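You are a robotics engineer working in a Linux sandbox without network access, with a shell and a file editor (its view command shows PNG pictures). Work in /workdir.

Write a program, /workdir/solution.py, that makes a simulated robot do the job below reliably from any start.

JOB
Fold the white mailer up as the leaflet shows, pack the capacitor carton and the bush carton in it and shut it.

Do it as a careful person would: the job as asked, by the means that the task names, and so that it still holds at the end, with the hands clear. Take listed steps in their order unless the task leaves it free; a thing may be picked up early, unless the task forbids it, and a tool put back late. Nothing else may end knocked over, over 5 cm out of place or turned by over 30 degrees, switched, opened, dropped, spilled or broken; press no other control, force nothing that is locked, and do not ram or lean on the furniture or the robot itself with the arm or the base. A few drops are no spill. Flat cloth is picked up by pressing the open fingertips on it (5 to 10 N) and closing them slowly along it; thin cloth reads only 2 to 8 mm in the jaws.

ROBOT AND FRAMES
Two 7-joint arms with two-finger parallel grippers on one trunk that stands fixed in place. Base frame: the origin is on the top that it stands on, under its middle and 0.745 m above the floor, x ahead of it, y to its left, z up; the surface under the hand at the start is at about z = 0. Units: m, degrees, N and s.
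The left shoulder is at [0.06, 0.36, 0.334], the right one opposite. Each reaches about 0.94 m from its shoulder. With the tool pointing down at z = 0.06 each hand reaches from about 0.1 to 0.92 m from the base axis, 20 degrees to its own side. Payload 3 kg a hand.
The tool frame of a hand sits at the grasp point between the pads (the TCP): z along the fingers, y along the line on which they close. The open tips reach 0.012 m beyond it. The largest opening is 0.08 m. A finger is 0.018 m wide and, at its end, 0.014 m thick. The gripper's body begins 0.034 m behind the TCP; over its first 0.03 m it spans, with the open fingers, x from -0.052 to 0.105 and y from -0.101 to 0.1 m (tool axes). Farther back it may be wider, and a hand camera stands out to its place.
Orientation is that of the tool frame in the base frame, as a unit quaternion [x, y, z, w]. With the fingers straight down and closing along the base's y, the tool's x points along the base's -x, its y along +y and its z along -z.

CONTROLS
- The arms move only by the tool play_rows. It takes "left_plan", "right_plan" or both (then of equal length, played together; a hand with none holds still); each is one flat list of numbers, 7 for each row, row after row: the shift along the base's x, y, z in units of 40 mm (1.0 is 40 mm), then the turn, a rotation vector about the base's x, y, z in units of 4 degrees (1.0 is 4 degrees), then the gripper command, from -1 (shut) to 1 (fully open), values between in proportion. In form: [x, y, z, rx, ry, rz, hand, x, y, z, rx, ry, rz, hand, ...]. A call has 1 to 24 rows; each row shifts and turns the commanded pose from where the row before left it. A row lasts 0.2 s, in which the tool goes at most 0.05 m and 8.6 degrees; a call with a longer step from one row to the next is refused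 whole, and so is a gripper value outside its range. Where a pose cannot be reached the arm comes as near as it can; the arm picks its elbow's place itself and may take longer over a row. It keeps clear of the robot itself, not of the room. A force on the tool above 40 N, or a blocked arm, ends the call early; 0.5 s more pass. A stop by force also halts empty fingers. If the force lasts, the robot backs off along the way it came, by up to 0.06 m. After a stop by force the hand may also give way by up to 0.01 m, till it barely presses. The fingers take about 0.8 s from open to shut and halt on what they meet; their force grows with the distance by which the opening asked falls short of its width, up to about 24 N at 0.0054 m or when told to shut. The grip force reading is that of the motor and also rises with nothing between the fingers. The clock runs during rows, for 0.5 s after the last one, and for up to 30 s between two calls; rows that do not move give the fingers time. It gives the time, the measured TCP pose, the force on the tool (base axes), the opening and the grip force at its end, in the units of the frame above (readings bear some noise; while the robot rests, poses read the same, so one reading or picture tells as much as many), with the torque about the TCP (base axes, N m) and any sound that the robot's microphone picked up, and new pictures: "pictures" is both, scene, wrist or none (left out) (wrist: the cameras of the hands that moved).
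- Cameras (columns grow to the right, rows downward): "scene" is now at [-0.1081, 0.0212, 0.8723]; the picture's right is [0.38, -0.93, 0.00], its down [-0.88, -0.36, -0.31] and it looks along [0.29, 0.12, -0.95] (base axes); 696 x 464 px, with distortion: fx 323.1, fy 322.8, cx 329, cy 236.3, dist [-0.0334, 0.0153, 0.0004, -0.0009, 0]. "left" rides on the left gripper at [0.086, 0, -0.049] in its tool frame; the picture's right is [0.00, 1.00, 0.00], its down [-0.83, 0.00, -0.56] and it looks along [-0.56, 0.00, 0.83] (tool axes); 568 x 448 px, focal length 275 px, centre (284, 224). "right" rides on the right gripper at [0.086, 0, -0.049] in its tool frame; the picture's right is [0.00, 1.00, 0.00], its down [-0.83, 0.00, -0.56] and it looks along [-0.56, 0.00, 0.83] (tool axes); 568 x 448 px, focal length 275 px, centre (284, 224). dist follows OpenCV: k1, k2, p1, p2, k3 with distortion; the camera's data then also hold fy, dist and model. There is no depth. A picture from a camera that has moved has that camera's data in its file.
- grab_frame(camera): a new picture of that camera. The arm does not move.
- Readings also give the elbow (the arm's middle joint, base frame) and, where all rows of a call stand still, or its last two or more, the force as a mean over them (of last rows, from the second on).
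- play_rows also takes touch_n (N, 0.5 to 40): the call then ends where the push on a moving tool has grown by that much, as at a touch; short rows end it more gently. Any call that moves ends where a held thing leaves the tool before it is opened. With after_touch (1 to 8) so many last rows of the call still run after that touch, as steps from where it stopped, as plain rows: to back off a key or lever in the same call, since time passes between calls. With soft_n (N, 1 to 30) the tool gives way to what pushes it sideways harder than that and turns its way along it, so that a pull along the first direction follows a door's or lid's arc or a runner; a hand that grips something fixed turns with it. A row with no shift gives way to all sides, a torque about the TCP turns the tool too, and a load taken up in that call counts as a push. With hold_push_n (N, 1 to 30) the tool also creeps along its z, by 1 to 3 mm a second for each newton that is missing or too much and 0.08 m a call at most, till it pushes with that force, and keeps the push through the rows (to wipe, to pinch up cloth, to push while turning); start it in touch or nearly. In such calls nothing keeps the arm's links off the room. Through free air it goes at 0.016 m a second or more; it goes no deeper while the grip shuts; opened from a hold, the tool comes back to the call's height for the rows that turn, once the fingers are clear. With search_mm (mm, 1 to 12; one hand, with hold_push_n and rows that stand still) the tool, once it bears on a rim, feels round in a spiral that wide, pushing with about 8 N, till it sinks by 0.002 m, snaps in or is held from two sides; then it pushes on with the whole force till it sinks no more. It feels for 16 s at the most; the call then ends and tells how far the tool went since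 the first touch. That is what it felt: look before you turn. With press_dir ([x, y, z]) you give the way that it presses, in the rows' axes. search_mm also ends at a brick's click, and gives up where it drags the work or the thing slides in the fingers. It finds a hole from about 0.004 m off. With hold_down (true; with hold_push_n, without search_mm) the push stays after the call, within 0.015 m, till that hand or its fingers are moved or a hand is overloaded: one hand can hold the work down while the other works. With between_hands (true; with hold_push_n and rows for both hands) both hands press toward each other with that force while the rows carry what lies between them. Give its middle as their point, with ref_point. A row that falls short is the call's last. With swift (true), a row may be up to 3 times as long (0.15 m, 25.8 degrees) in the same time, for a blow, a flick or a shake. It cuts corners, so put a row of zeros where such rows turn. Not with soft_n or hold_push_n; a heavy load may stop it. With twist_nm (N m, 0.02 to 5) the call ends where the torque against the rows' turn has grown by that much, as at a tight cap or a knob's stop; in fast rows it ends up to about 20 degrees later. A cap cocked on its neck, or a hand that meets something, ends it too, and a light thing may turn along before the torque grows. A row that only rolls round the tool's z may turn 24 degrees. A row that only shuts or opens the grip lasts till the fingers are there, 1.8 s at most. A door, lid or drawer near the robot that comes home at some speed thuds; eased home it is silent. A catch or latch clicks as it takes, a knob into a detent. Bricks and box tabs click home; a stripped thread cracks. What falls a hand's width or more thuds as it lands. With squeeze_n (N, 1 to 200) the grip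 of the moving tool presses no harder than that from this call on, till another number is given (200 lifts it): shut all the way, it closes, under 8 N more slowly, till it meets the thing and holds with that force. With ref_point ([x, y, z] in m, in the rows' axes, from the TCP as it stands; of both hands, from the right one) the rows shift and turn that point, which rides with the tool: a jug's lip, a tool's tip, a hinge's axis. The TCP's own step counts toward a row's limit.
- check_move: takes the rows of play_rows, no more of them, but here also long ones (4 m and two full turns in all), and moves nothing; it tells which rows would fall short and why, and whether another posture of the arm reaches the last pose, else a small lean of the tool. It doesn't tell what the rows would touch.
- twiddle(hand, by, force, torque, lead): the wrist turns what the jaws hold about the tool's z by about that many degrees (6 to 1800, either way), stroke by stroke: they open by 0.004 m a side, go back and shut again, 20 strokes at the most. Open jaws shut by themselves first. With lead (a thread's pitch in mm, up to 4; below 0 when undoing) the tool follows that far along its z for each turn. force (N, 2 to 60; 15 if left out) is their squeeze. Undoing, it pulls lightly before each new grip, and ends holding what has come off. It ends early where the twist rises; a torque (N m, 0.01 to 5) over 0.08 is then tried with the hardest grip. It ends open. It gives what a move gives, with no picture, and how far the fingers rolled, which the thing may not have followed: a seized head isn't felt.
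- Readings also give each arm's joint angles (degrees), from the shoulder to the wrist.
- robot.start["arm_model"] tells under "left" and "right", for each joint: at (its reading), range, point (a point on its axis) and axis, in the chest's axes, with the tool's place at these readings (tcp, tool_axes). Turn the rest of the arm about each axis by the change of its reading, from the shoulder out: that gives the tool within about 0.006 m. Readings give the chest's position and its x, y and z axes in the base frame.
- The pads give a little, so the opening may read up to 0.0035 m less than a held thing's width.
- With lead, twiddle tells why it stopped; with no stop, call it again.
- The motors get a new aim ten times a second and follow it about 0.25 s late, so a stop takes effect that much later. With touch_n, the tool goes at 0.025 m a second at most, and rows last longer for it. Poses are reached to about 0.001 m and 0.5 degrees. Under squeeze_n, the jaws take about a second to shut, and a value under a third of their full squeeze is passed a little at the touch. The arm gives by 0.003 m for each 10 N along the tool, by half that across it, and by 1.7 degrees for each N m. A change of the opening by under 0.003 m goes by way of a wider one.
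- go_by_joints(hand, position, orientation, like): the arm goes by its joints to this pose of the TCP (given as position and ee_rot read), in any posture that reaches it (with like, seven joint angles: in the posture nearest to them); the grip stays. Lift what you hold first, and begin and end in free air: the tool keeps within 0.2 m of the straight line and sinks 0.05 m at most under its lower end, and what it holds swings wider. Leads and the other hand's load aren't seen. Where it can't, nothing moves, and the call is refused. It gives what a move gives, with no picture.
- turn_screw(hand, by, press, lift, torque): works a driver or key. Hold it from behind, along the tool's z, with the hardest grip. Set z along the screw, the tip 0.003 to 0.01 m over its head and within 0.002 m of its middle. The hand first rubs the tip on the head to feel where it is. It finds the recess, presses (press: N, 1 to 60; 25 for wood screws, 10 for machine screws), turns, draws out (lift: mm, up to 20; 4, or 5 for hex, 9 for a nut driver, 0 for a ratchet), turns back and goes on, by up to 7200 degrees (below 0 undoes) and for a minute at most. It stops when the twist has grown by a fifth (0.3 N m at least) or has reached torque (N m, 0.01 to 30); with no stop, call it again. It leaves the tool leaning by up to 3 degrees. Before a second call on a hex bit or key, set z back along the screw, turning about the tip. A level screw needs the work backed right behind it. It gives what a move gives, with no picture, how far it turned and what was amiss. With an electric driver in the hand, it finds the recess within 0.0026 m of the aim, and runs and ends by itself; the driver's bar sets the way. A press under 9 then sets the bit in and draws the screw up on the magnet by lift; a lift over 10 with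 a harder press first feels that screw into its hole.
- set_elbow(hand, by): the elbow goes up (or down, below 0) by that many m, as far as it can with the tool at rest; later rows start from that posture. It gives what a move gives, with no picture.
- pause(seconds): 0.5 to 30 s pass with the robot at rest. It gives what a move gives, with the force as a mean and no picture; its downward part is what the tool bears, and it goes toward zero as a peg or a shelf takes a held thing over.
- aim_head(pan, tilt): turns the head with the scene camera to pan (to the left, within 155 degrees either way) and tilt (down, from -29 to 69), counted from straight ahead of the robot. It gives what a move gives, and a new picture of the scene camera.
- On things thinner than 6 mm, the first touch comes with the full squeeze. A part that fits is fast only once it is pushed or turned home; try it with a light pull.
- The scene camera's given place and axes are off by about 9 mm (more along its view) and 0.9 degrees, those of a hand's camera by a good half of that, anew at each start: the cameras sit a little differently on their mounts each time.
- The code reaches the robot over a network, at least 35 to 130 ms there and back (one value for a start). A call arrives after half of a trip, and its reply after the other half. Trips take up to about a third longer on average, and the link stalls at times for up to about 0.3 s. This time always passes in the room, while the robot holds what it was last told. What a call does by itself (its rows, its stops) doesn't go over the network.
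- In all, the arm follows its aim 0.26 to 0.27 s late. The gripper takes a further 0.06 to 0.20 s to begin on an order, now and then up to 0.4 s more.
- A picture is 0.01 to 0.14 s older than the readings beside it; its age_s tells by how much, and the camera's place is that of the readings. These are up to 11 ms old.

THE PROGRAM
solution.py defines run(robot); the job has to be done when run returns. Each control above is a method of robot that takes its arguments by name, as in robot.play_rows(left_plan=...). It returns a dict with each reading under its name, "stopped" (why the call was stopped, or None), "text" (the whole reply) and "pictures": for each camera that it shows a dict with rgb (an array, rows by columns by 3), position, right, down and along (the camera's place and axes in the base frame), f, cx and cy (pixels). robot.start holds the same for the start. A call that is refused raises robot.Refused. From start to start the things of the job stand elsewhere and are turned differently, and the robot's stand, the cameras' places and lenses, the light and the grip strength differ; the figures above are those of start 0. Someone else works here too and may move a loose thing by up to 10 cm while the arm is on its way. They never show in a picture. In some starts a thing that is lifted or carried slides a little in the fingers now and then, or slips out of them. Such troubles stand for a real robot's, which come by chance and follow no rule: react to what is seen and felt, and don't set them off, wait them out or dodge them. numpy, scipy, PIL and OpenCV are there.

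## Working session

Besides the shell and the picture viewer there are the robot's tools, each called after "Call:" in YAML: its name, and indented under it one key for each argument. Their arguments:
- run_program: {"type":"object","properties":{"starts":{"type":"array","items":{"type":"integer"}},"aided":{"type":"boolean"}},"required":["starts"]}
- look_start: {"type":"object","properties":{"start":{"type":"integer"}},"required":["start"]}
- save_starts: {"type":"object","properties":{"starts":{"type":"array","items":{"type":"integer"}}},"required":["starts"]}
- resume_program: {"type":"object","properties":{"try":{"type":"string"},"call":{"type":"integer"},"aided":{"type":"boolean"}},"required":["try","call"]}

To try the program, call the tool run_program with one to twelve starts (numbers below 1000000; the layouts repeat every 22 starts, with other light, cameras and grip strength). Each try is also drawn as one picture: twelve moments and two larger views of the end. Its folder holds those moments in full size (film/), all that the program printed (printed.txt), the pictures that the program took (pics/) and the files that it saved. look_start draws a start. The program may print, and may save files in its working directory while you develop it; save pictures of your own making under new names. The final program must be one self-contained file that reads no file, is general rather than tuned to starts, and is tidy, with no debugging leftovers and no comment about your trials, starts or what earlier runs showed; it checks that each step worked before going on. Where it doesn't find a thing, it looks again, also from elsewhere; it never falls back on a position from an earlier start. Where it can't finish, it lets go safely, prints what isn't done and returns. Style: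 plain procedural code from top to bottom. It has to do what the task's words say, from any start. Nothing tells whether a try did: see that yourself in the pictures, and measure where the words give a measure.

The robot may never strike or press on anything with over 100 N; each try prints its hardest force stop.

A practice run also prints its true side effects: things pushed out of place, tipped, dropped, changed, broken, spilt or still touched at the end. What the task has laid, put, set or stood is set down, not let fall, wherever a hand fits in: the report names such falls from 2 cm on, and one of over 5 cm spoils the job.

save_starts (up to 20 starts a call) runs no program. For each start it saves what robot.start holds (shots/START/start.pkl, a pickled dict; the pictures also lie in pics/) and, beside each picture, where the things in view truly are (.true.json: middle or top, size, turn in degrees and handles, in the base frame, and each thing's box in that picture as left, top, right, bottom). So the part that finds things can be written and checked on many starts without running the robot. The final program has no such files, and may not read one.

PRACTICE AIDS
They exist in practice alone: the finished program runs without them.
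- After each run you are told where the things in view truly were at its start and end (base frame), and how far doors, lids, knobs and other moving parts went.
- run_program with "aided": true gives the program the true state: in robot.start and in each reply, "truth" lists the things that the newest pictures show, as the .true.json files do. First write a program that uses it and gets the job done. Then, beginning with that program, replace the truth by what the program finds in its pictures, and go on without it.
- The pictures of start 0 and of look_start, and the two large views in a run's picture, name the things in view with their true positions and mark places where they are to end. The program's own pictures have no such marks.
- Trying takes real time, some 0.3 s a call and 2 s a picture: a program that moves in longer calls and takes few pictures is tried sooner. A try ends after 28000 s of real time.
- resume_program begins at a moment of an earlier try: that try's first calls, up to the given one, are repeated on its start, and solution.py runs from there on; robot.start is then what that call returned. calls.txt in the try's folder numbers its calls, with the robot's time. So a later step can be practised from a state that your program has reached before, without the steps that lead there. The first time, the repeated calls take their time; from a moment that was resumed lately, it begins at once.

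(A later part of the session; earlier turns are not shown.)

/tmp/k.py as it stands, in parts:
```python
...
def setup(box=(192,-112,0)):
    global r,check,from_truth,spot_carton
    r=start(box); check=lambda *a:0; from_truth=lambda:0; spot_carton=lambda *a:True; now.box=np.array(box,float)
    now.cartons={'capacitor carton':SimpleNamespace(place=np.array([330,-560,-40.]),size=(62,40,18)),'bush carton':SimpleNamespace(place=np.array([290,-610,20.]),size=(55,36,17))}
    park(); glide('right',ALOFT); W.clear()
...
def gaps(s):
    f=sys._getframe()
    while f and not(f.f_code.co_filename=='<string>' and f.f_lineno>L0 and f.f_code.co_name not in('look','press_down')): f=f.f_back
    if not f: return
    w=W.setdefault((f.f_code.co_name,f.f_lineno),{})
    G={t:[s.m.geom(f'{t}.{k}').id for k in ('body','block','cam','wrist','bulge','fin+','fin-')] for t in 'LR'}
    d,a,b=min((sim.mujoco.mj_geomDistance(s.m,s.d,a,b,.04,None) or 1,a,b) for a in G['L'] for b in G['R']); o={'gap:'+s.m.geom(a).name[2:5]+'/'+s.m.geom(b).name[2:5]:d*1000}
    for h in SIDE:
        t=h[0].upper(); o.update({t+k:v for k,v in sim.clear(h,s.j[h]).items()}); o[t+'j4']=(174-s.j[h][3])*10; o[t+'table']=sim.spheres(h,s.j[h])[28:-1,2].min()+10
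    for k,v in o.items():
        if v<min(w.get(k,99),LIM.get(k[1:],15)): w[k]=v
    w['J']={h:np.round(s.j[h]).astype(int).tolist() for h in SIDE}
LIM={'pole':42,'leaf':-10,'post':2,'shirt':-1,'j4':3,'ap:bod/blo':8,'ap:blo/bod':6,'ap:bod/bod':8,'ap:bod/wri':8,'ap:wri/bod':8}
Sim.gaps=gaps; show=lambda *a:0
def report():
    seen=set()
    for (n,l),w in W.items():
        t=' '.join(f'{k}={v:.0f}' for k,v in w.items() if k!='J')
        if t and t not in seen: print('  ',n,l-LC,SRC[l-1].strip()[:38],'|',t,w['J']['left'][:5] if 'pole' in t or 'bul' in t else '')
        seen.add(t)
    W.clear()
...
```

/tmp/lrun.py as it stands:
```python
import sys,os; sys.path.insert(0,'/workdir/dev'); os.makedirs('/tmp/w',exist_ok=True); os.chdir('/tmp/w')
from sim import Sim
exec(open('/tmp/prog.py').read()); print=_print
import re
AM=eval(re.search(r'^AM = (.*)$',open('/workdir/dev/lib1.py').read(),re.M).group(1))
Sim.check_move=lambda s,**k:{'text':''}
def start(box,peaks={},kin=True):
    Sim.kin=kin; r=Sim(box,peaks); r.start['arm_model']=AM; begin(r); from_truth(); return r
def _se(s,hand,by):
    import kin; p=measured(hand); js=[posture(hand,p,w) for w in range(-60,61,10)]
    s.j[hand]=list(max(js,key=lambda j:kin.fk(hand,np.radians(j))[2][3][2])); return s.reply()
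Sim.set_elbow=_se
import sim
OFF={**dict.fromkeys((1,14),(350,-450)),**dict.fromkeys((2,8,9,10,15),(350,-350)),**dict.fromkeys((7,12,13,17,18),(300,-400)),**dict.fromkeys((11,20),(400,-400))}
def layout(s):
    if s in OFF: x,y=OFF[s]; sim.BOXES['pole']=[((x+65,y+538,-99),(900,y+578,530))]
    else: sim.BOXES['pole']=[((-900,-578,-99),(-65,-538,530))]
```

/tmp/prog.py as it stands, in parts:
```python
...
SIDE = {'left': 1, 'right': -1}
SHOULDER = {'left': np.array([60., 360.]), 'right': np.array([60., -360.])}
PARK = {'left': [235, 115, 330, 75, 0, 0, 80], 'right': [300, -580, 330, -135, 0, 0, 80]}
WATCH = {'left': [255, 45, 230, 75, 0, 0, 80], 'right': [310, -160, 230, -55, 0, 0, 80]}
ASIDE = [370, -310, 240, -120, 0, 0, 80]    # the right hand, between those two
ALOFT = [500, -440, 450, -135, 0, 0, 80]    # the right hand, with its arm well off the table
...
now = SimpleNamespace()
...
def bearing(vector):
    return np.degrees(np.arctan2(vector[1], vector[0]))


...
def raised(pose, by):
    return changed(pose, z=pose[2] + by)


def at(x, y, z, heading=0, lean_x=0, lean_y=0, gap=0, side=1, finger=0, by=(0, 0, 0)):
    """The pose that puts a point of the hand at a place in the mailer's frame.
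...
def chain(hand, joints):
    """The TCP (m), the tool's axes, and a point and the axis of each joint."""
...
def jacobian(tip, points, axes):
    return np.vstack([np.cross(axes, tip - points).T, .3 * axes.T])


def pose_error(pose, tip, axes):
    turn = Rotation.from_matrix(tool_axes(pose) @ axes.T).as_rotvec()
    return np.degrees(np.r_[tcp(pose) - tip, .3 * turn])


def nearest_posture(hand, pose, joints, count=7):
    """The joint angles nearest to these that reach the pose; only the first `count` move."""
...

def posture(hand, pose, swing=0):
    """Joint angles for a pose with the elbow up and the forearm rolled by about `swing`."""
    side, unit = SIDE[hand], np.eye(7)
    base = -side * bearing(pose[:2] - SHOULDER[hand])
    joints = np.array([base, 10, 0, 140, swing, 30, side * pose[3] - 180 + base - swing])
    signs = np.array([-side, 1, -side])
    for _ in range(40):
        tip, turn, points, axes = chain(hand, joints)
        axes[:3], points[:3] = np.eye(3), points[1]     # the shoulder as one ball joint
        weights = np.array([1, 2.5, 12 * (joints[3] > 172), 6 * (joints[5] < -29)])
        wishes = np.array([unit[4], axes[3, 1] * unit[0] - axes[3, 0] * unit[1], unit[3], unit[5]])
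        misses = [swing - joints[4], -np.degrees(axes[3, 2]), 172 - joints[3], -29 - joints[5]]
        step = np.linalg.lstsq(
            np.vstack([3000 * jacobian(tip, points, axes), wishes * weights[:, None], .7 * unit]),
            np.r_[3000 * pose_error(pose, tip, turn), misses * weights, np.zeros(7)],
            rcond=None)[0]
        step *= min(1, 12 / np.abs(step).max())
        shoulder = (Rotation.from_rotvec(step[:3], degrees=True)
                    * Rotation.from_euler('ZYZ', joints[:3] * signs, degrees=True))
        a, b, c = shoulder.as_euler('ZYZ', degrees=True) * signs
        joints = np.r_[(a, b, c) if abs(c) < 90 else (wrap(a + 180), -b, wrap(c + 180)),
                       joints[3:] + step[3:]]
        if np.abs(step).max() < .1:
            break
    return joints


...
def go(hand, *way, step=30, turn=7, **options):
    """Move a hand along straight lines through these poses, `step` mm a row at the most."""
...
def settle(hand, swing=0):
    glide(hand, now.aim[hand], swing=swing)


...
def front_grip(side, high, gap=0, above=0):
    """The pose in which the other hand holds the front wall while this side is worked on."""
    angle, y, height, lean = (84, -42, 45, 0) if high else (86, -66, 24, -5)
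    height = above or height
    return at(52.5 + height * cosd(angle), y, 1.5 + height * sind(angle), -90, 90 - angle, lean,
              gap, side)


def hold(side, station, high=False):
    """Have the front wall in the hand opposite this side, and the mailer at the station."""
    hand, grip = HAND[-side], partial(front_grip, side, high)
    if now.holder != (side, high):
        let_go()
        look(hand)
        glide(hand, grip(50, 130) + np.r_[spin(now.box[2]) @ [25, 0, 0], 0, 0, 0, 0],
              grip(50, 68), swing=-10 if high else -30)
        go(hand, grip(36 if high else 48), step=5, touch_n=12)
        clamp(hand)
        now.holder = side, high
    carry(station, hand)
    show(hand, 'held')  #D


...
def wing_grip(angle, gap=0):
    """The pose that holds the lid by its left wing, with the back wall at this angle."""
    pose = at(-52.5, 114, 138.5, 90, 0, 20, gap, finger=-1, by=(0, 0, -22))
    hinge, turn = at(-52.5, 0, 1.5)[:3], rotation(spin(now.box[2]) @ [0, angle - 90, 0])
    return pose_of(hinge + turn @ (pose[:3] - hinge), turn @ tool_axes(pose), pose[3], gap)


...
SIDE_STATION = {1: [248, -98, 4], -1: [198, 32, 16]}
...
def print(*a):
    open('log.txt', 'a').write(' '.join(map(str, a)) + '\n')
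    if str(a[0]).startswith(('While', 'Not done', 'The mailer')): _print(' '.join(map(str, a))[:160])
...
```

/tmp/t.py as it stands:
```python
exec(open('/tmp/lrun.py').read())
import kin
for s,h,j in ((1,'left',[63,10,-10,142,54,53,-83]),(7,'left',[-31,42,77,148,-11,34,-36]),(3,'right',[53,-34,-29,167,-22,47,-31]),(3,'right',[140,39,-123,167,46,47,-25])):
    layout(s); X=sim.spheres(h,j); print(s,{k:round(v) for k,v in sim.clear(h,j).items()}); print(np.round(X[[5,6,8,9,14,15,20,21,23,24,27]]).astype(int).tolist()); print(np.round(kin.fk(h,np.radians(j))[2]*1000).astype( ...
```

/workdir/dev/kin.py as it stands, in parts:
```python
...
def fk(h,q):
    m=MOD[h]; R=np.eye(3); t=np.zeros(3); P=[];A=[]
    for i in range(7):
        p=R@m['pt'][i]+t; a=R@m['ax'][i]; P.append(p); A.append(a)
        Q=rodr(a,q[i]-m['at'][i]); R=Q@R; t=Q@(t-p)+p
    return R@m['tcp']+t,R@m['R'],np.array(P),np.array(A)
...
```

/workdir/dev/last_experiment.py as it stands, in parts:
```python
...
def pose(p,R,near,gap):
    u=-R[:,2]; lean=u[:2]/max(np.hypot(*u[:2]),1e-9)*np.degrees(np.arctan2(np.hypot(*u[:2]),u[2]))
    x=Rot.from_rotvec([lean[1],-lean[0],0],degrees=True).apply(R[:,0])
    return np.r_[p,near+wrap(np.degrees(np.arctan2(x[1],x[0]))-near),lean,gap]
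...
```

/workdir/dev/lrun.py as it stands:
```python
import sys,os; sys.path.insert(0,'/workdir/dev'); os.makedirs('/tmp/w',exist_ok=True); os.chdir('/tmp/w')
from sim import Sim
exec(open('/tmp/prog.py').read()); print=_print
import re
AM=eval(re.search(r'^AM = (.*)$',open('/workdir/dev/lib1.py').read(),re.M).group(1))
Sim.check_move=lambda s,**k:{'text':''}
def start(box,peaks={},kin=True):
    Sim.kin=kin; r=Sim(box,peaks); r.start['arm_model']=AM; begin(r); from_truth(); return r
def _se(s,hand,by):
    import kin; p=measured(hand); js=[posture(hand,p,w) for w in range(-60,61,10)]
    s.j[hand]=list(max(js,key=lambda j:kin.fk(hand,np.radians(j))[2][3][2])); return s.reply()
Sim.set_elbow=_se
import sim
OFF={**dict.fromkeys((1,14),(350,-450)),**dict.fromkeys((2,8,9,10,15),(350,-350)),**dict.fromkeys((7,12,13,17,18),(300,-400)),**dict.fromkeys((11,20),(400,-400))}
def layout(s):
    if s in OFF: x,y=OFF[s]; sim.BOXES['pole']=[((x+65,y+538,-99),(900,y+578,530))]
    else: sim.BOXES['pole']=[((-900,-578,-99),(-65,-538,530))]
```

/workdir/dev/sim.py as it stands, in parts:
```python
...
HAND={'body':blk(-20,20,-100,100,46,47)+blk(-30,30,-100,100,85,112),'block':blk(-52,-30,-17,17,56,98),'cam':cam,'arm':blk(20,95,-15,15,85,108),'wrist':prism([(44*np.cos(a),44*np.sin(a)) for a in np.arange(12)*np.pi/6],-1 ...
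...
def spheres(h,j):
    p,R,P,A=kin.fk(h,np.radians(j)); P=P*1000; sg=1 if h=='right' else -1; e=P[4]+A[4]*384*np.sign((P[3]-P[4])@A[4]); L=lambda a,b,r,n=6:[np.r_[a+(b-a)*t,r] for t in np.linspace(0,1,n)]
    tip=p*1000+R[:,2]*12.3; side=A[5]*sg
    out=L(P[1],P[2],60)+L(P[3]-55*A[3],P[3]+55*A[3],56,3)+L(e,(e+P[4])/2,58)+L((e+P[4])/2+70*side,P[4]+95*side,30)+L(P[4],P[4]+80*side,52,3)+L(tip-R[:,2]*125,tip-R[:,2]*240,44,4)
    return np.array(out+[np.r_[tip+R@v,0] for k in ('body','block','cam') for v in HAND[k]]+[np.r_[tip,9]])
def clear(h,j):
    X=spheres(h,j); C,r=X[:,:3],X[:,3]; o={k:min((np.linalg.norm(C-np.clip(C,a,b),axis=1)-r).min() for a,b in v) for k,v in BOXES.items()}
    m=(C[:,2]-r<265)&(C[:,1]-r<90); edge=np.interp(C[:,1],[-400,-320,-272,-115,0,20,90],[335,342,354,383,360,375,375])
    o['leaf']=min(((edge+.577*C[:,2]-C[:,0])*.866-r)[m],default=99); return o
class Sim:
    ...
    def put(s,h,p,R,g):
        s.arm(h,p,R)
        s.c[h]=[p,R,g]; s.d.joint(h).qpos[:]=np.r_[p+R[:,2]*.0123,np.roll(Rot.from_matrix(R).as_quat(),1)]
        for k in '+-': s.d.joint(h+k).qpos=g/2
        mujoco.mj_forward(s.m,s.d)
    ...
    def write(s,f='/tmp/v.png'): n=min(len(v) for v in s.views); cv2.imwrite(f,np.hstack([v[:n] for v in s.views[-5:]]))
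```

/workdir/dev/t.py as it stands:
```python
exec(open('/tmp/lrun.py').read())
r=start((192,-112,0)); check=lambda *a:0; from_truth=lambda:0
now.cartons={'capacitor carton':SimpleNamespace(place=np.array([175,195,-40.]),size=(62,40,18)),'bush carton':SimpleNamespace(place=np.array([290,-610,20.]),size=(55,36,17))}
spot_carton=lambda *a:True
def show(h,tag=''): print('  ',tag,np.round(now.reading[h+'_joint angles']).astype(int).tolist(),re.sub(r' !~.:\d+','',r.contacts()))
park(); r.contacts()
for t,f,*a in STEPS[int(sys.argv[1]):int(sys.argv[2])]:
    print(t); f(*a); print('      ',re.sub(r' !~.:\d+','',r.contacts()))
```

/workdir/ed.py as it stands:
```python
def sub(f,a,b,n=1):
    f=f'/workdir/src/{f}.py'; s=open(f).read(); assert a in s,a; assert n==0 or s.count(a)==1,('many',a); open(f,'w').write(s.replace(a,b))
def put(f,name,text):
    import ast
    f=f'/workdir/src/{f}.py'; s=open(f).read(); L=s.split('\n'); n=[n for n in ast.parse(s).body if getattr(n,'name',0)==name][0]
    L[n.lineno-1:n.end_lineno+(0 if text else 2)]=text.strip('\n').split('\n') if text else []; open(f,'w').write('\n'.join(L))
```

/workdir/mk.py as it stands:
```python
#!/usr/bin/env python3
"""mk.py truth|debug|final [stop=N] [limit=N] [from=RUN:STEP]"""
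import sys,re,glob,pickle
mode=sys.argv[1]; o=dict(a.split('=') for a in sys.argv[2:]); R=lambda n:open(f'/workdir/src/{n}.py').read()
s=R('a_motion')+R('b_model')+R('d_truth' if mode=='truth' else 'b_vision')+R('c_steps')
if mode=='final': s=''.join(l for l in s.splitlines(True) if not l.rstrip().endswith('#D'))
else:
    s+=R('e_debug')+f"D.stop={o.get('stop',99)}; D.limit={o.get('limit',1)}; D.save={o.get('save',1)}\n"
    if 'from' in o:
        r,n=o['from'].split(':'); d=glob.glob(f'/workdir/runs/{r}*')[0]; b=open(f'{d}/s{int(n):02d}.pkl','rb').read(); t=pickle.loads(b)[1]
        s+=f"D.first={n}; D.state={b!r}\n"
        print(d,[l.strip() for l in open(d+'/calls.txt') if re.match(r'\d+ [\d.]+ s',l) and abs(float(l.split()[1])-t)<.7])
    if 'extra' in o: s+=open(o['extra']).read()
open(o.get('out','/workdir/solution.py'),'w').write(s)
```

```bash
cd /workdir && python3 - <<'E'
from ed import sub
s=open('dev/sim.py').read()
s=s.replace("for v in HAND[k]]+[np.r_[tip,9]])","for v in HAND[k]]+[np.r_[tip+R@[36*np.cos(a),36*np.sin(a),-301],4] for a in np.arange(16)*np.pi/8]+[np.r_[tip,9]])").replace("tip-R[:,2]*240,44,4)","tip-R[:,2]*258,44,4)")
open('dev/sim.py','w').write(s)
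E
python3 /tmp/t.py | grep pole; sed -i "s/LIM={'pole':42,/LIM={'pole':16,/" /tmp/k.py && python3 /tmp/k.py 2 20 2>&1 | grep -E "^[0-9]|pole|j4" | cut -c1-170
```

```text
1 {'pole': 3, 'shelf': 232, 'post': 147, 'shirt': 116, 'leaf': 55}
7 {'pole': 8, 'shelf': 23, 'post': 156, 'shirt': 117, 'leaf': 63}
3 {'pole': 18, 'shelf': 566, 'post': 225, 'shirt': 399, 'leaf': 57}
3 {'pole': 158, 'shelf': 569, 'post': 78, 'shirt': 439, 'leaf': 38}
2 measuring the left camera
3 placing the blank
4 measuring the right camera
5 raising the front wall
6 creasing the back wall
   crease_back 236 go('left', *[on_wall(angle, np.interp( | gap:blo/blo=12 Lpole=15 [3, 29, 56, 142, 0]
   crease_back 248 settle('right', -60) | Rj4=1 
7 raising the back wall
   raise_back 294 go('left', raised(wing_grip(105), 55), | Lpole=1 [61, 22, -14, 132, 55]
   raise_back 297 wait(25) | Lpole=8 [61, 22, -14, 132, 55]
   raise_back 298 go('left', wing_grip(120), wing_grip(1 | Lpole=0 [79, -1, -3, 159, 66]
8 folding the left ears
   fold_ears 321 glide(hand, back(74, 117, 80, -7, -4,  | Lpole=9 [63, 17, -11, 155, -2]
   fold_ears 322 go(hand, back(51, 119, 27, -5, -2, 0,  | Lpole=16 [62, 17, -3, 153, 5]
   fold_ears 331 go(hand, pad(-66, 121, 27, 60, 12, 20, | Lpole=12 [11, 28, 41, 153, -24]
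9 raising the left wall
10 rolling the left wall in
   roll_side 394 glide(hand, push(175, 130, 4, 30, -6), | Lpole=6 [-35, -2, 88, 163, -4]
11 folding the right ears
   hold 42 carry(station, hand) | Lpole=14 [28, 13, 16, 171, -23]
12 raising the right wall
13 rolling the right wall in
14 packing the capacitor carton
   pack 558 carry([235, -45, -12], 'left') | Lpole=7 [13, 25, 33, 148, -31]
15 packing the bush carton
16 folding the right wing
17 folding the left wing
   fold_wing 603 go(hand, outer(-22, 108, 118, 55, 26,  | gap:bod/blo=7 Lpole=-4 [106, -5, -58, 155, 32]
   fold_wing 605 go(hand, inner(-46, 140, 112, 0, 32, 8 | Lpole=3 [110, -6, -56, 160, 39]
   fold_wing 606 go(hand, inner(-44, 118, 112, 0, 33, 8 | Lpole=15 [113, 6, -52, 153, 63]
   fold_wing 611 go(hand, inner(-38, 56, 112, -5, 33, 1 | Lpole=10 [98, -13, -45, 158, -2]
18 folding the tuck flap
   fold_tuck 637 go('left', gripped(20, -62), gripped(4 | Lpole=-3 [83, -1, -32, 147, 44]
   fold_tuck 639 go('left', gripped(18, -60)) | Lpole=13 [84, -16, -22, 160, 25]
19 shutting the lid
```

```bash
cd /workdir && sed -n 121,160p dev/sim.py; cat /tmp/f.py; grep -n "def ik" -A22 dev/kin.py
```

```text
    def go_by_joints(s,hand,position,orientation,like=None):
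        p,R=np.array(position),Rot.from_quat(orientation).as_matrix()
        if s.kin:
            for j in np.linspace(s.j[hand],like,6)[1:-1]:
                a,b,_,_=kin.fk(hand,np.radians(j)); s.j[hand]=j; s.put(hand,a,b,s.c[hand][2]); s.gaps()
        s.j[hand]=like or s.j[hand]
        if np.linalg.norm(p-s.c[hand][0])<.04 and not s.kin: s.run({hand:[p,R,s.c[hand][2]]}); s.warn['~'+hand[0]]=s.warn.get('~'+hand[0],0)+1
        else: s.put(hand,p,R,s.c[hand][2]); s.gaps()
        return s.reply()
    def pause(s,seconds): s.run({},100); return s.reply()
    def grab_frame(s,camera): return s.reply()
    def contacts(s):
        ab=lambda n:n if n[1]=='.' else n.replace('right ','+').replace('left ','-').replace(' wall','').replace('white mailer','floor').replace('lid wing','wing').replace(' ','')
        o=' '.join(f'{ab(a)}/{ab(b)}:{f:.1f}' for (a,b),f in sorted(s.con.items()) if f>.15 and (a[:2]!=b[:2] or a[1]!='.') and not re.search(s.hide,ab(a)+'/'+ab(b))); s.con={}; o+=''.join(f' !{k}'+(f'{v[0]*1000:.0f}{v[1]}' if k=='gap' else f':{v:.0f}') for k,v in s.warn.items()); s.warn={}; return o
    def draw(s,tag='',views=((0,8),(90,8),(35,35)),size=320,sc=1.0,at=(0,0,60)):
        out=[]; c=s.d.qpos[:3]*1000+at
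        for az,el in views:
            V=Rot.from_euler('zy',[-az,el],degrees=True).as_matrix(); im=np.full((size,size,3),255,np.uint8); zb=np.full((size,size),-1e9); yy,xx=np.mgrid[:size,:size]
            for n,v in s.M.items():
                b=s.d.body(s.m.geom(n).bodyid[0]); p=(v@b.xmat.reshape(3,3).T+b.xpos*1000-c)@V.T*sc; p=np.c_[size/2+p[:,1],size/2-p[:,2],p[:,0]]; H=ConvexHull(p)
                col=np.array((255,150,90) if n[:2]=='L.' else (110,110,255) if n[:2]=='R.' else (90,220,120) if 'ear' in n else (60,220,240) if 'wing' in n or 'tuck' in n else (240,170,240) if 'inner' in n else (220,220,220))
                for t,e in zip(H.simplices,H.equations):
                    if e[2]<1e-3: continue
                    mk=np.zeros((size,size),np.uint8); cv2.fillConvexPoly(mk,np.round(p[t,:2]).astype(np.int32),1); z=np.clip(-(e[0]*xx+e[1]*yy+e[3])/e[2],p[t,2].min(),p[t,2].max()); mk=(mk>0)&(z>zb); zb[mk]=z[mk]; im[mk]=col*(.62+.38*(e[:3]@[.4,-.7,.59]))
            cv2.putText(im,f'{tag} az{az}',(3,12),0,.4,(0,0,0)); out.append(im)
        s.views.append(np.vstack(out))
    def write(s,f='/tmp/v.png'): n=min(len(v) for v in s.views); cv2.imwrite(f,np.hstack([v[:n] for v in s.views[-5:]]))
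exec(open('/tmp/lrun.py').read())
import pickle
a,b=int(sys.argv[1]),int(sys.argv[2])
r=start((192,-112,0),kin=False)
if a==5: park(); glide('right',ASIDE); r.contacts()
else: r.load(f'L{a}'); now.__dict__.update(pickle.load(open(f'/tmp/N{a}.pk','rb'))); now.reading=r.reply()
def check(c,t):
    if not c: print('   CHECK FAILS:',t)
for n in range(a,b):
    t,f,*x=STEPS[n]
    if f is pack: continue
    print(n,t); f(*x); print('      ',r.contacts(),{short(k):round(v) for k,v in now.fold.items() if abs(v)>2})
    r.save(f'L{n+1}'); pickle.dump({k:v for k,v in now.__dict__.items() if k not in('robot','reading')},open(f'/tmp/N{n+1}.pk','wb'))
14:def ik(h,p,R,q0,w=None,it=60,pull=0.0,pref=None):
15-    m=MOD[h]; q=np.radians(np.array(q0,float)); w=np.ones(7) if w is None else np.array(w,float)
16-    for k in range(it):
17-        p1,R1,P,A=fk(h,q); e=np.r_[p-p1,0.3*Rot.from_matrix(R@R1.T).as_rotvec()]
18-        if np.linalg.norm(e)<2e-5 and (pull==0 or k>it*0.6): break
19-        J=np.vstack([np.cross(A,p1-P).T,0.3*A.T])*w
20-        Ji=J.T@np.linalg.inv(J@J.T+1e-5*np.eye(6)); d=Ji@e
21-        if pull and k<it*0.6: d+=(np.eye(7)-Ji@J)@(pull*(np.radians(pref)-q))
22-        d*=w; d*=min(1,0.3/np.abs(d).max())
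23-        q=np.clip(q+d,m['rng'][:,0],m['rng'][:,1])
24-    return np.degrees(q),np.linalg.norm(e),P
25-def unit(v):
26-    v = np.asarray(v, float); return v/np.linalg.norm(v)
27-def frame(z, x):
28-    z = unit(z); x = np.asarray(x, float); x = unit(x - z*(x@z)); return np.column_stack([x, np.cross(z, x), z])
29-def rot(axis, deg): return rodr(unit(axis),np.radians(deg))
```

```bash
cd /workdir && python3 - <<'E'
s=open('dev/sim.py').read()
s=s.replace("""        if s.kin:
            for j in np.linspace(s.j[hand],like,6)[1:-1]:
                a,b,_,_=kin.fk(hand,np.radians(j)); s.j[hand]=j; s.put(hand,a,b,s.c[hand][2]); s.gaps()
""","""        if s.kin:
            p0=s.c[hand][0]
            for j in np.linspace(s.j[hand],like,6)[1:-1]:
                a,b,_,_=kin.fk(hand,np.radians(j)); s.j[hand]=j; s.dev={hand:np.linalg.norm(np.linspace(p0,p,50)-a,axis=1).min()*1000}; s.put(hand,a,b,s.c[hand][2]); s.gaps()
            s.dev={}
""").replace("    kin=False\n","    kin=False; dev={}\n")
open('dev/sim.py','w').write(s)
s=open('/tmp/k.py').read()
s=s.replace("o[t+'j4']=","o[t+'j3']=-abs(s.j[h][2]); o[t+'dev']=-s.dev.get(h,0); o[t+'j4']=").replace("LIM={","LIM={'j3':-85,'dev':-14,").replace("""w['J']['left'][:5] if 'pole' in t or 'bul' in t else ''""","""w['J']['right' if 'Rj' in t or 'Rdev' in t else 'left'][:6]""").replace("[28:-1,2]","[28:-17,2]")
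open('/tmp/k.py','w').write(s)
E
python3 /tmp/k.py 2 20 2>&1 | grep -E "^[0-9]|pole|j4|j3|dev" | cut -c1-170
```

```text
2 measuring the left camera
3 placing the blank
4 measuring the right camera
5 raising the front wall
6 creasing the back wall
   crease_back 236 go('left', *[on_wall(angle, np.interp( | gap:blo/blo=12 Lpole=15 [3, 29, 56, 142, 0, 28]
   crease_back 248 settle('right', -60) | Rj4=1 [29, 15, -17, 168, -62, -5]
7 raising the back wall
   raise_back 292 carry([220, -134, -8], 'left', lift=70 | Lj3=-107 [-52, 36, 107, 162, -53, 24]
   raise_back 293 settle('left', 40) | Lj3=-123 Ldev=-118 [70, -16, 4, 164, 37, 18]
   raise_back 294 go('left', raised(wing_grip(105), 55), | Lpole=1 [61, 22, -14, 132, 55, 66]
   raise_back 297 wait(25) | Lpole=8 [61, 22, -14, 132, 55, 66]
   raise_back 298 go('left', wing_grip(120), wing_grip(1 | Lpole=0 [79, -1, -3, 159, 66, 12]
8 folding the left ears
   hold 37 glide(hand, grip(50, 130) + np.r_[spin | Rj3=-86 [-58, 10, 86, 169, -17, 12]
   fold_ears 321 glide(hand, back(74, 117, 80, -7, -4,  | Lpole=9 [63, 17, -11, 155, -2, 6]
   fold_ears 322 go(hand, back(51, 119, 27, -5, -2, 0,  | Lpole=16 [62, 17, -3, 153, 5, 10]
   fold_ears 331 go(hand, pad(-66, 121, 27, 60, 12, 20, | Lpole=12 [11, 28, 41, 153, -24, 3]
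9 raising the left wall
10 rolling the left wall in
   roll_side 394 glide(hand, push(175, 130, 4, 30, -6), | Lpole=6 Lj3=-88 [-35, -2, 88, 163, -4, 22]
   roll_side 395 go(hand, push(150, 80, 8, 23, -5), pus | Lj3=-115 [-46, -10, 115, 155, 25, 23]
   roll_side 398 go(hand, push(50, 76, 52), push(45, 60 | Lj3=-136 [-63, -21, 136, 150, 45, 21]
   roll_side 399 go(hand, push(42, 44, 38), push(41, 26 | Lj3=-143 [-68, -26, 143, 146, 51, 20]
   roll_side 404 carry([175, -25, 0], holder, hand) | Lj3=-149 Lpost=-15 [-64, -17, 149, 161, 60, 10]
   roll_side 405 carry([108, -18, 0], holder, hand) | Lpost=-47 Lj3=-154 [-57, -14, 154, 164, 63, 7]
   roll_side 407 go(hand, *[push(77 - gap, 22, gap) for | Lpost=-37 Lj3=-157 [-59, -15, 157, 164, 69, 6]
   roll_side 408 go(hand, push(61, 16, 16), step=2, res | Lpost=-42 Lj3=-160 [-61, -17, 160, 163, 73, 6]
   roll_side 410 go(hand, push(66, 16, 11), rest=3) | Lpost=-41 Lj3=-160 [-61, -16, 160, 163, 74, 6]
   roll_side 414 go(hand, push(53, 20), rest=3) | Lpost=-36 Lj3=-159 [-60, -15, 159, 164, 71, 6]
   roll_side 415 go(hand, push(53, 85)) | Lj3=-146 [-49, 12, 118, 172, -39, 18]
   roll_side 417 carry([175, -25, 0], holder, hand) | Lj3=-117 [-48, 11, 107, 168, -35, 18]
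   roll_side 418 carry([230, -45, 0], holder, hand) | Lj3=-104 [-23, 6, 80, 162, -19, 18]
11 folding the right ears
   hold 37 glide(hand, grip(50, 130) + np.r_[spin | Ldev=-18 Lj3=-90 [4, 14, 46, 155, -14, 14]
   hold 42 carry(station, hand) | Lpole=14 [28, 13, 16, 171, -23, -6]
   fold_ears 334 go(hand, pad(-17, 100, 27, 5, 12, 10,  | Rj3=-89 [-39, 7, 89, 166, 6, 27]
12 raising the right wall
13 rolling the right wall in
14 packing the capacitor carton
   pack 558 carry([235, -45, -12], 'left') | Lpole=7 [13, 25, 33, 148, -31, 13]
15 packing the bush carton
   lower 552 hop('right', pose, posture_with_roll(' | Rj3=-89 [126, -13, -79, 160, -30, 25]
16 folding the right wing
17 folding the left wing
   fold_wing 603 go(hand, outer(-22, 108, 118, 55, 26,  | gap:bod/blo=7 Lpole=-4 [106, -5, -58, 155, 32, 47]
   fold_wing 605 go(hand, inner(-46, 140, 112, 0, 32, 8 | Lpole=3 [110, -6, -56, 160, 39, 43]
   fold_wing 606 go(hand, inner(-44, 118, 112, 0, 33, 8 | Lpole=15 [113, 6, -52, 153, 63, 47]
   fold_wing 611 go(hand, inner(-38, 56, 112, -5, 33, 1 | Lpole=10 [98, -13, -45, 158, -2, 37]
18 folding the tuck flap
   fold_tuck 637 go('left', gripped(20, -62), gripped(4 | Lpole=-3 [83, -1, -32, 147, 44, 67]
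   fold_tuck 639 go('left', gripped(18, -60)) | Lpole=13 [84, -16, -22, 160, 25, 37]
19 shutting the lid
```

```bash
cd /workdir && cp -r src /tmp/src_115 && python3 - <<'E'
from ed import *
put('a_motion','posture','''def posture(hand, pose, swing=0):
    """Joint angles for a pose with the elbow up and the forearm rolled by about `swing`."""
    side, unit = SIDE[hand], np.eye(7)
    base = -side * bearing(pose[:2] - SHOULDER[hand])
    joints = np.array([base, 10, 0, 140, swing, 30, side * pose[3] - 180 + base - swing])
    for _ in range(40):
        tip, turn, points, axes = chain(hand, joints)
        weights = np.array([2.3, .3, 1, 12 * (joints[3] > 172), 6 * (joints[5] < -29)])
        elbow_tilt = np.cross(axes, axes[3])[:, 2] * (np.arange(7) < 3)
        wishes = np.vstack([elbow_tilt, unit[[2, 4, 3, 5]]])
        misses = np.r_[-np.degrees(axes[3, 2]), [0, swing, 172, -29] - joints[[2, 4, 3, 5]]]
        step = np.linalg.lstsq(
            np.vstack([3000 * jacobian(tip, points, axes), wishes * weights[:, None], .7 * unit]),
            np.r_[3000 * pose_error(pose, tip, turn), misses * weights, np.zeros(7)],
            rcond=None)[0]
        joints += step * min(1, 12 / np.abs(step).max())
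        if np.abs(step).max() < .1:
            break
    return joints
''')
E
cat ed.py; ./mk.py truth out=/tmp/prog.py; python3 /tmp/k.py 2 20 2>&1 | cut -c1-170
```

```text
def sub(f,a,b,n=1):
    f=f'/workdir/src/{f}.py'; s=open(f).read(); assert a in s,a; assert n==0 or s.count(a)==1,('many',a); open(f,'w').write(s.replace(a,b))
def put(f,name,text):
    import ast
    f=f'/workdir/src/{f}.py'; s=open(f).read(); L=s.split('\n'); n=[n for n in ast.parse(s).body if getattr(n,'name',0)==name][0]
    L[n.lineno-1:n.end_lineno+(0 if text else 2)]=text.strip('\n').split('\n') if text else []; open(f,'w').write('\n'.join(L))
2 measuring the left camera
3 placing the blank
4 measuring the right camera
5 raising the front wall
   raise_front 202 go('left', on_edge(0, 62.5, 70), on_ed | Lleaf=-20 [37, 31, 16, 140, -16, 0]
   raise_front 203 go('left', on_edge(0, 62.5, .2), step= | Lleaf=-23 [38, 32, 15, 139, -16, -1]
   raise_front 204 go('left', on_edge(0, 52.5, .2), step= | Lleaf=-22 [40, 31, 15, 140, -16, -1]
   raise_front 206 go('left', *[on_edge(angle, 52.5) for  | Lleaf=-13 gap:bul/wri=13 [19, 26, 37, 144, -10, 9]
   raise_front 208 go('left', on_edge(70, 73.5), step=5) | gap:bul/wri=14 [14, 24, 42, 144, -8, 12]
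   raise_front 210 glide('left', outside(60), swing=25) | gap:bul/wri=11 [49, 20, 4, 137, 30, 32]
   raise_front 212 go('left', on_face(45, 9.5), on_face(6 | Lleaf=-18 [41, 25, 12, 133, 37, 46]
   raise_front 213 go('left', on_face(105, 2.5), on_face( | Ltable=8 [38, 28, 17, 133, 39, 48]
   raise_front 216 go('left', on_face(105, 2.5), on_face( | Ltable=14 [48, 18, 5, 137, 29, 33]
6 creasing the back wall
   crease_back 234 go('left', on_wall(0, 102), step=1.2,  | gap:blo/blo=14 [49, 28, 11, 144, -25, 3]
   crease_back 236 go('left', *[on_wall(angle, np.interp( | gap:blo/blo=12 [3, 28, 56, 142, 1, 28]
   crease_back 248 settle('right', -60) | Rj4=1 [29, 15, -17, 168, -62, -5]
7 raising the back wall
   raise_back 292 carry([220, -134, -8], 'left', lift=70 | Lj3=-107 [-52, 36, 107, 162, -53, 24]
   raise_back 293 settle('left', 40) | Lj3=-123 Ldev=-118 [70, -16, 3, 164, 37, 18]
   raise_back 294 go('left', raised(wing_grip(105), 55), | Lpole=1 [61, 22, -14, 132, 55, 66]
   raise_back 297 wait(25) | Lpole=8 [61, 22, -14, 132, 55, 66]
   raise_back 298 go('left', wing_grip(120), wing_grip(1 | Lpole=0 [80, -1, -3, 159, 66, 12]
8 folding the left ears
   fold_ears 321 glide(hand, back(74, 117, 80, -7, -4,  | Lpole=8 gap:bod/bul=8 [63, 17, -11, 155, -2, 6]
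   fold_ears 322 go(hand, back(51, 119, 27, -5, -2, 0,  | Lpole=16 gap:wri/bul=10 [62, 17, -3, 153, 5, 10]
   fold_ears 326 go(hand, *[back(18, y, z, gap=80) for  | gap:wri/bul=15 [62, -1, -7, 167, 0, 14]
   fold_ears 329 glide(hand, pad(-50, 150, 75, 60, 10,  | gap:bul/bul=-26 [72, 17, 0, 150, 104, 16]
   fold_ears 331 go(hand, pad(-66, 121, 27, 60, 12, 20, | gap:bul/bul=-33 [71, 19, -1, 147, 69, 16]
   fold_ears 334 go(hand, pad(-17, 100, 27, 5, 12, 10,  | gap:bul/bul=-18 [76, 6, -14, 158, 36, 28]
   fold_ears 338 go(hand, back(-24, 116, 28, 8, 16, 0,  | gap:wri/bul=8 [31, 19, 31, 150, 25, 25]
   fold_ears 344 glide(hand, at(15, 120, 150, 20, gap=3 | gap:bod/bul=-31 [60, -8, 0, 158, 0, 30]
9 raising the left wall
   raise_side 362 glide(hand, edge(190, 110), edge(200,  | gap:bod/bul=-11 [23, 12, 25, 164, -27, 3]
   raise_side 376 go(hand, *[gripped(angle, max(6 - .6 * | gap:wri/bul=-36 [23, 8, 37, 146, -14, 36]
   raise_side 379 go(hand, gripped(70, -6), gripped(60,  | gap:wri/bul=-13 gap:bod/bul=-8 [18, 2, 39, 161, 4, 14]
   raise_side 380 set_gap(hand, 30) | gap:bod/bul=1 [18, 2, 39, 161, 4, 14]
   raise_side 381 go(hand, changed(now.aim[hand], z=130) | gap:bod/bul=-21 [19, -8, 41, 161, 19, 23]
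   raise_side 382 look(hand, expected={('outer', side):  | gap:bod/bul=-24 [58, -24, 0, 158, 0, 46]
10 rolling the left wall in
   roll_side 394 glide(hand, push(175, 130, 4, 30, -6), | Lpole=6 gap:bod/bul=4 [52, 0, -1, 163, -9, 22]
   roll_side 395 go(hand, push(150, 80, 8, 23, -5), pus | gap:bod/bul=-9 gap:wri/bul=-9 [58, 4, 5, 156, -1, 21]
   roll_side 398 go(hand, push(50, 76, 52), push(45, 60 | gap:wri/bul=-21 [60, 14, 4, 153, -4, 14]
   roll_side 399 go(hand, push(42, 44, 38), push(41, 26 | gap:wri/bul=-33 [61, 19, 3, 150, -5, 11]
   roll_side 403 go(holder, changed(now.aim[holder], le | gap:wri/bul=-20 [61, 19, 3, 150, -5, 11]
   roll_side 404 carry([175, -25, 0], holder, hand) | gap:wri/bul=-16 [67, 12, 1, 166, -7, 2]
   roll_side 415 go(hand, push(53, 85)) | gap:bod/bul=9 Lj4=0 [74, -8, 9, 174, 5, 14]
   roll_side 417 carry([175, -25, 0], holder, hand) | gap:bod/bul=6 Lj4=2 [67, -5, 3, 170, 1, 14]
   roll_side 418 carry([230, -45, 0], holder, hand) | gap:bod/bul=3 [64, 1, -1, 163, 0, 16]
   roll_side 419 glide(hand, at(15, 105, 150, 20, gap=3 | gap:bod/bul=-12 [58, -14, 0, 164, 0, 30]
   roll_side 420 look(hand, expected={('outer', side):  | gap:bod/bul=10 [58, -24, 0, 158, 0, 46]
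11 folding the right ears
   hold 42 carry(station, hand) | Lpole=14 [28, 13, 16, 171, -23, -6]
12 raising the right wall
13 rolling the right wall in
14 packing the capacitor carton
   pack 558 carry([235, -45, -12], 'left') | Lpole=7 [13, 25, 32, 148, -31, 13]
   pick_up 486 go('right', carton_grip(before, headin | Rleaf=-16 [54, -47, 0, 158, 0, 69]
   pick_up 491 go('right', carton_grip(place, heading | Rleaf=-36 [54, -47, 0, 158, 0, 69]
   pick_up 492 go('right', carton_grip(place, heading | Rleaf=-46 [54, -47, 0, 158, 0, 69]
   pick_up 496 go('right', carton_grip(place, heading | Rleaf=-31 [54, -47, 0, 158, 0, 69]
   pack 572 glide('right', [375, -450, 90, -110, 0 | Rleaf=-55 [54, -47, 0, 158, 0, 69]
15 packing the bush carton
   pack 572 glide('right', [375, -450, 90, -110, 0 | Rleaf=-55 [54, -47, 0, 158, 0, 69]
   lower 552 hop('right', pose, posture_with_roll(' | Rj3=-89 [126, -13, -79, 160, -30, 25]
16 folding the right wing
17 folding the left wing
   hold 37 glide(hand, grip(50, 130) + np.r_[spin | gap:blo/bul=14 [58, -24, 0, 158, 0, 46]
   fold_wing 600 go(hand, outer(-52, 116, 118, 88, 16,  | gap:bod/blo=7 [93, 4, -33, 150, 46, 38]
   fold_wing 603 go(hand, outer(-22, 108, 118, 55, 26,  | gap:bod/blo=7 Lpole=-4 [86, -4, -37, 155, 35, 49]
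   fold_wing 605 go(hand, inner(-46, 140, 112, 0, 32, 8 | Lpole=3 [90, -4, -34, 160, 42, 45]
   fold_wing 606 go(hand, inner(-44, 118, 112, 0, 33, 8 | Lpole=15 [92, 4, -31, 154, 61, 45]
   fold_wing 611 go(hand, inner(-38, 56, 112, -5, 33, 1 | Lpole=10 [83, -11, -29, 158, 5, 38]
18 folding the tuck flap
   fold_tuck 633 glide('left', gripped(0, -68, 80, 70)) | gap:blo/bul=9 [72, -28, -2, 164, 4, 35]
   fold_tuck 634 go('left', gripped(0, -68, 80), step=1 | gap:blo/bul=6 [73, -20, -3, 167, 6, 23]
   fold_tuck 635 go('left', gripped(-3, -64, 20), gripp | gap:blo/bul=10 [70, -19, -1, 167, 1, 22]
   fold_tuck 637 go('left', gripped(20, -62), gripped(4 | gap:blo/bul=9 Lpole=-3 [83, -1, -33, 147, 44, 67]
   fold_tuck 639 go('left', gripped(18, -60)) | Lpole=13 gap:blo/bul=9 [84, -16, -22, 160, 25, 37]
   fold_tuck 641 go('left', gripped(0, -55, 80, 70)) | gap:blo/bul=4 [74, -28, -7, 164, 1, 35]
19 shutting the lid
   shut 672 go('right', rear(-64, 176, 15), on_lid | Rpost=1 [54, -47, 0, 158, 0, 69]
```

```bash
cd /workdir && python3 - <<'E'
from ed import *
sub('c_steps',"""        go(hand, grip(36 if high else 48), step=5, touch_n=12)
""","""        go(hand, grip(36 if high else 48), step=5, touch_n=12)
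        if not high:
            settle(hand, -30)
""")
E
./mk.py truth out=/tmp/prog.py; cat > /tmp/t.py <<'E'
import sys; sys.argv=sys.argv[:1]
exec(open('/tmp/k.py').read())
setup((248,-98,4))
new=posture
exec(re.search(r'def posture\(.*?return joints\n',open('/tmp/src_115/a_motion.py').read(),re.S).group(0)); old=posture
pad=partial(at,side=1,finger=-1)
for h,p,w in [('right',front_grip(1,False,50,68),-30),('right',front_grip(1,False,50),-30),('right',front_grip(1,False,50),-40),('left',pad(-50, 150, 75, 60, 10, 10, 80),28),('left',pad(-82, 146, 27, 60, 12, 20, 80),28),('left',pad(-82, 120, 27, 60, 12, 20, 80),28),('left',pad(-82, 146, 27, 60, 12, 20, 80),-10),('left',pad(-82, 120, 27, 60, 12, 20, 80),-10)]:
    print(h,w,np.round(old(h,p,w)),np.round(new(h,p,w)))
posture=old; settle=lambda *a:0; hold(1,SIDE_STATION[1]); print(r.j['right'])
E
python3 /tmp/t.py
```

```text
right -30 [-58.  10.  86. 169. -17.  12. -49.] [ 50.  -0.  -8. 168.  28.  14. -80.]
right -30 [ -4.  15.  30. 167. -27.   3. -42.] [ -4.  15.  31. 167. -27.   3. -42.]
right -40 [ -8.  16.  32. 166. -35.   4. -36.] [ -8.  16.  32. 166. -35.   4. -36.]
left 28 [  8.   7.  56. 162.  39.  11. -91.] [ 29.   5.  36. 161.  48.  13. -97.]
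left 28 [  5.  30.  47. 167.  -3. -16. -67.] [  75.   15.   -3.  154.  107.   18. -150.]
left 28 [  9.  30.  46. 163.   1. -15. -67.] [  72.   17.    0.  150.  104.   16. -146.]
left -10 [ 15.  27.  31. 165. -32. -17. -42.] [ 15.  27.  31. 165. -31. -17. -43.]
left -10 [ 17.  28.  32. 161. -30. -15. -41.] [ 17.  28.  33. 161. -29. -15. -42.]
[ -5.   14.9  30.7 166.4 -28.5   3.  -40.5]
```

```bash
cd /workdir && cp /tmp/src_115/*.py src/ && python3 - <<'E'
from ed import *
sub('a_motion',"""        if np.abs(step).max() < .1:
            break
    return joints
""","""        if np.abs(step).max() < .1:
            break
    if abs(joints[1]) < 4:      # an upright upper arm turns at its first joint alone
        joints = nearest_posture(hand, pose, joints + joints[2] * (unit[0] - unit[2]))
    return joints
""")
sub('a_motion',"'right': [310, -160, 230, -55, 0, 0, 80]","'right': [335, -150, 220, -55, 0, 0, 80]")
sub('a_motion',"ASIDE = [370, -310, 240,","ASIDE = [395, -310, 230,")
E
./mk.py truth out=/tmp/prog.py; cat > /tmp/t.py <<'E'
import sys; sys.argv=sys.argv[:1]
exec(open('/tmp/k.py').read())
setup((248,-98,4))
for p in (WATCH['right'],ASIDE,PARK['right']):
    j=posture('right',np.array(p,float)); print(np.round(j),{k:round(v) for k,v in sim.clear('right',j).items()})
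res=[]
for x in (170,190,210):
  for y in (-150,-125,-100,-75):
    for a in (-45,-30,-15,0,15):
        now.box=np.array([x,y,a],float)
        pts=np.array([at(u,v,0)[:2] for u in (-54,-20,20,54) for v in (-213,-150,-88,0,88,150,213)])
        base=np.linalg.norm(pts-[60,-360],axis=1).min(); foot=np.linalg.norm(pts,axis=1).min()
        if base<105 or foot<62: continue
        o=[];J=[]
        for ang,up in ((94,0),(100,60),(115,35),(135,0)):
            j=posture('left',raised(wing_grip(ang),up),30); c=sim.clear('left',j); o.append((c['pole'],c['leaf'],174-j[3],j[1])); J.append(np.round(j[[1,2,4]]).astype(int).tolist())
        o=np.min(o,0)
        if o[0]>15: print(x,y,a,round(base),round(foot),np.round(o),J)
E
python3 /tmp/t.py
```

```text
[ 37. -27.  -0. 162.  -0.  45. -88.] {'pole': 56, 'shelf': 470, 'post': 175, 'shirt': 337, 'leaf': 137}
[  8. -30.  -0. 163.  -0.  47. -52.] {'pole': 101, 'shelf': 608, 'post': 241, 'shirt': 484, 'leaf': 62}
[-43. -42.  -0. 155.  -0.  67. -88.] {'pole': 158, 'shelf': 711, 'post': 142, 'shirt': 578, 'leaf': 99}
```

```bash
cd /workdir && sed -i 's/        o=np.min(o,0)/        P=[round(q[0]) for q in o]; o=np.min(o,0)/; s/if o\[0\]>15: print(x,y,a,/print(x,y,a,P,/' /tmp/t.py; python3 /tmp/t.py | tail -n +4
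```

```text
170 -150 15 [208, 188, 112, 10] 109 75 [ 10.  90.  10. -12.] [[2, 32, 22], [-12, -9, 33], [-8, -57, 75], [12, 22, 84]]
170 -125 15 [197, 176, 104, -1] 114 79 [ -1.  99.   5. -16.] [[-1, -25, -5], [-16, -7, 33], [-11, -40, 76], [10, 26, 83]]
170 -100 15 [188, 167, 99, -4] 120 85 [ -4.  99.   2. -20.] [[-5, -40, 29], [-20, -1, 38], [-14, -29, 75], [8, 32, 82]]
170 -75 15 [182, 162, 99, -4] 130 95 [ -4.  99.  -0. -25.] [[-9, -46, 53], [-25, 18, 56], [-18, -23, 74], [7, 42, 80]]
190 -150 15 [191, 172, 94, -2] 127 93 [ -2.  73.  11. -11.] [[4, 47, 33], [-11, -12, 34], [-8, -61, 71], [13, 21, 80]]
190 -125 15 [179, 159, 84, -5] 134 99 [ -5.  81.   6. -15.] [[-1, -72, -18], [-15, -9, 34], [-10, -43, 72], [11, 24, 79]]
190 -100 15 [169, 148, 79, -13] 139 104 [-13.  81.   2. -20.] [[-6, -50, 28], [-20, -7, 34], [-13, -32, 72], [9, 29, 78]]
190 -75 15 [163, 142, 79, -13] 148 114 [-13.  81.   0. -24.] [[-9, -49, 50], [-24, 13, 53], [-17, -25, 70], [8, 36, 76]]
210 -150 15 [175, 156, 77, -4] 146 111 [ -4.  56.  12. -11.] [[4, 54, 30], [-11, -14, 35], [-8, -66, 68], [14, 20, 77]]
210 -125 15 [161, 141, 65, -19] 154 119 [-19.  64.   7. -15.] [[-5, -86, 29], [-15, -11, 35], [-9, -46, 69], [12, 22, 76]]
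210 -100 0 [113, 97, 15, -40] 107 156 [-40.  30.   3. -19.] [[-13, -63, 33], [-19, -10, 40], [-8, -33, 53], [15, 13, 56]]
210 -100 15 [150, 130, 59, -33] 158 123 [-33.  64.   3. -19.] [[-6, -59, 28], [-19, -9, 35], [-12, -34, 68], [10, 26, 74]]
210 -75 -30 [36, 17, 0, -3] 109 170 [ -3. -29.  10. -14.] [[-8, -33, 44], [-14, -3, 34], [3, 0, 34], [26, 0, 31]]
210 -75 0 [101, 83, 3, -40] 120 157 [-40.  32.   1. -24.] [[-14, -50, 50], [-24, -7, 39], [-11, -23, 53], [13, 14, 54]]
210 -75 15 [143, 122, 59, -33] 166 131 [-33.  64.   1. -23.] [[-10, -51, 46], [-23, 6, 49], [-15, -26, 67], [9, 31, 73]]
```

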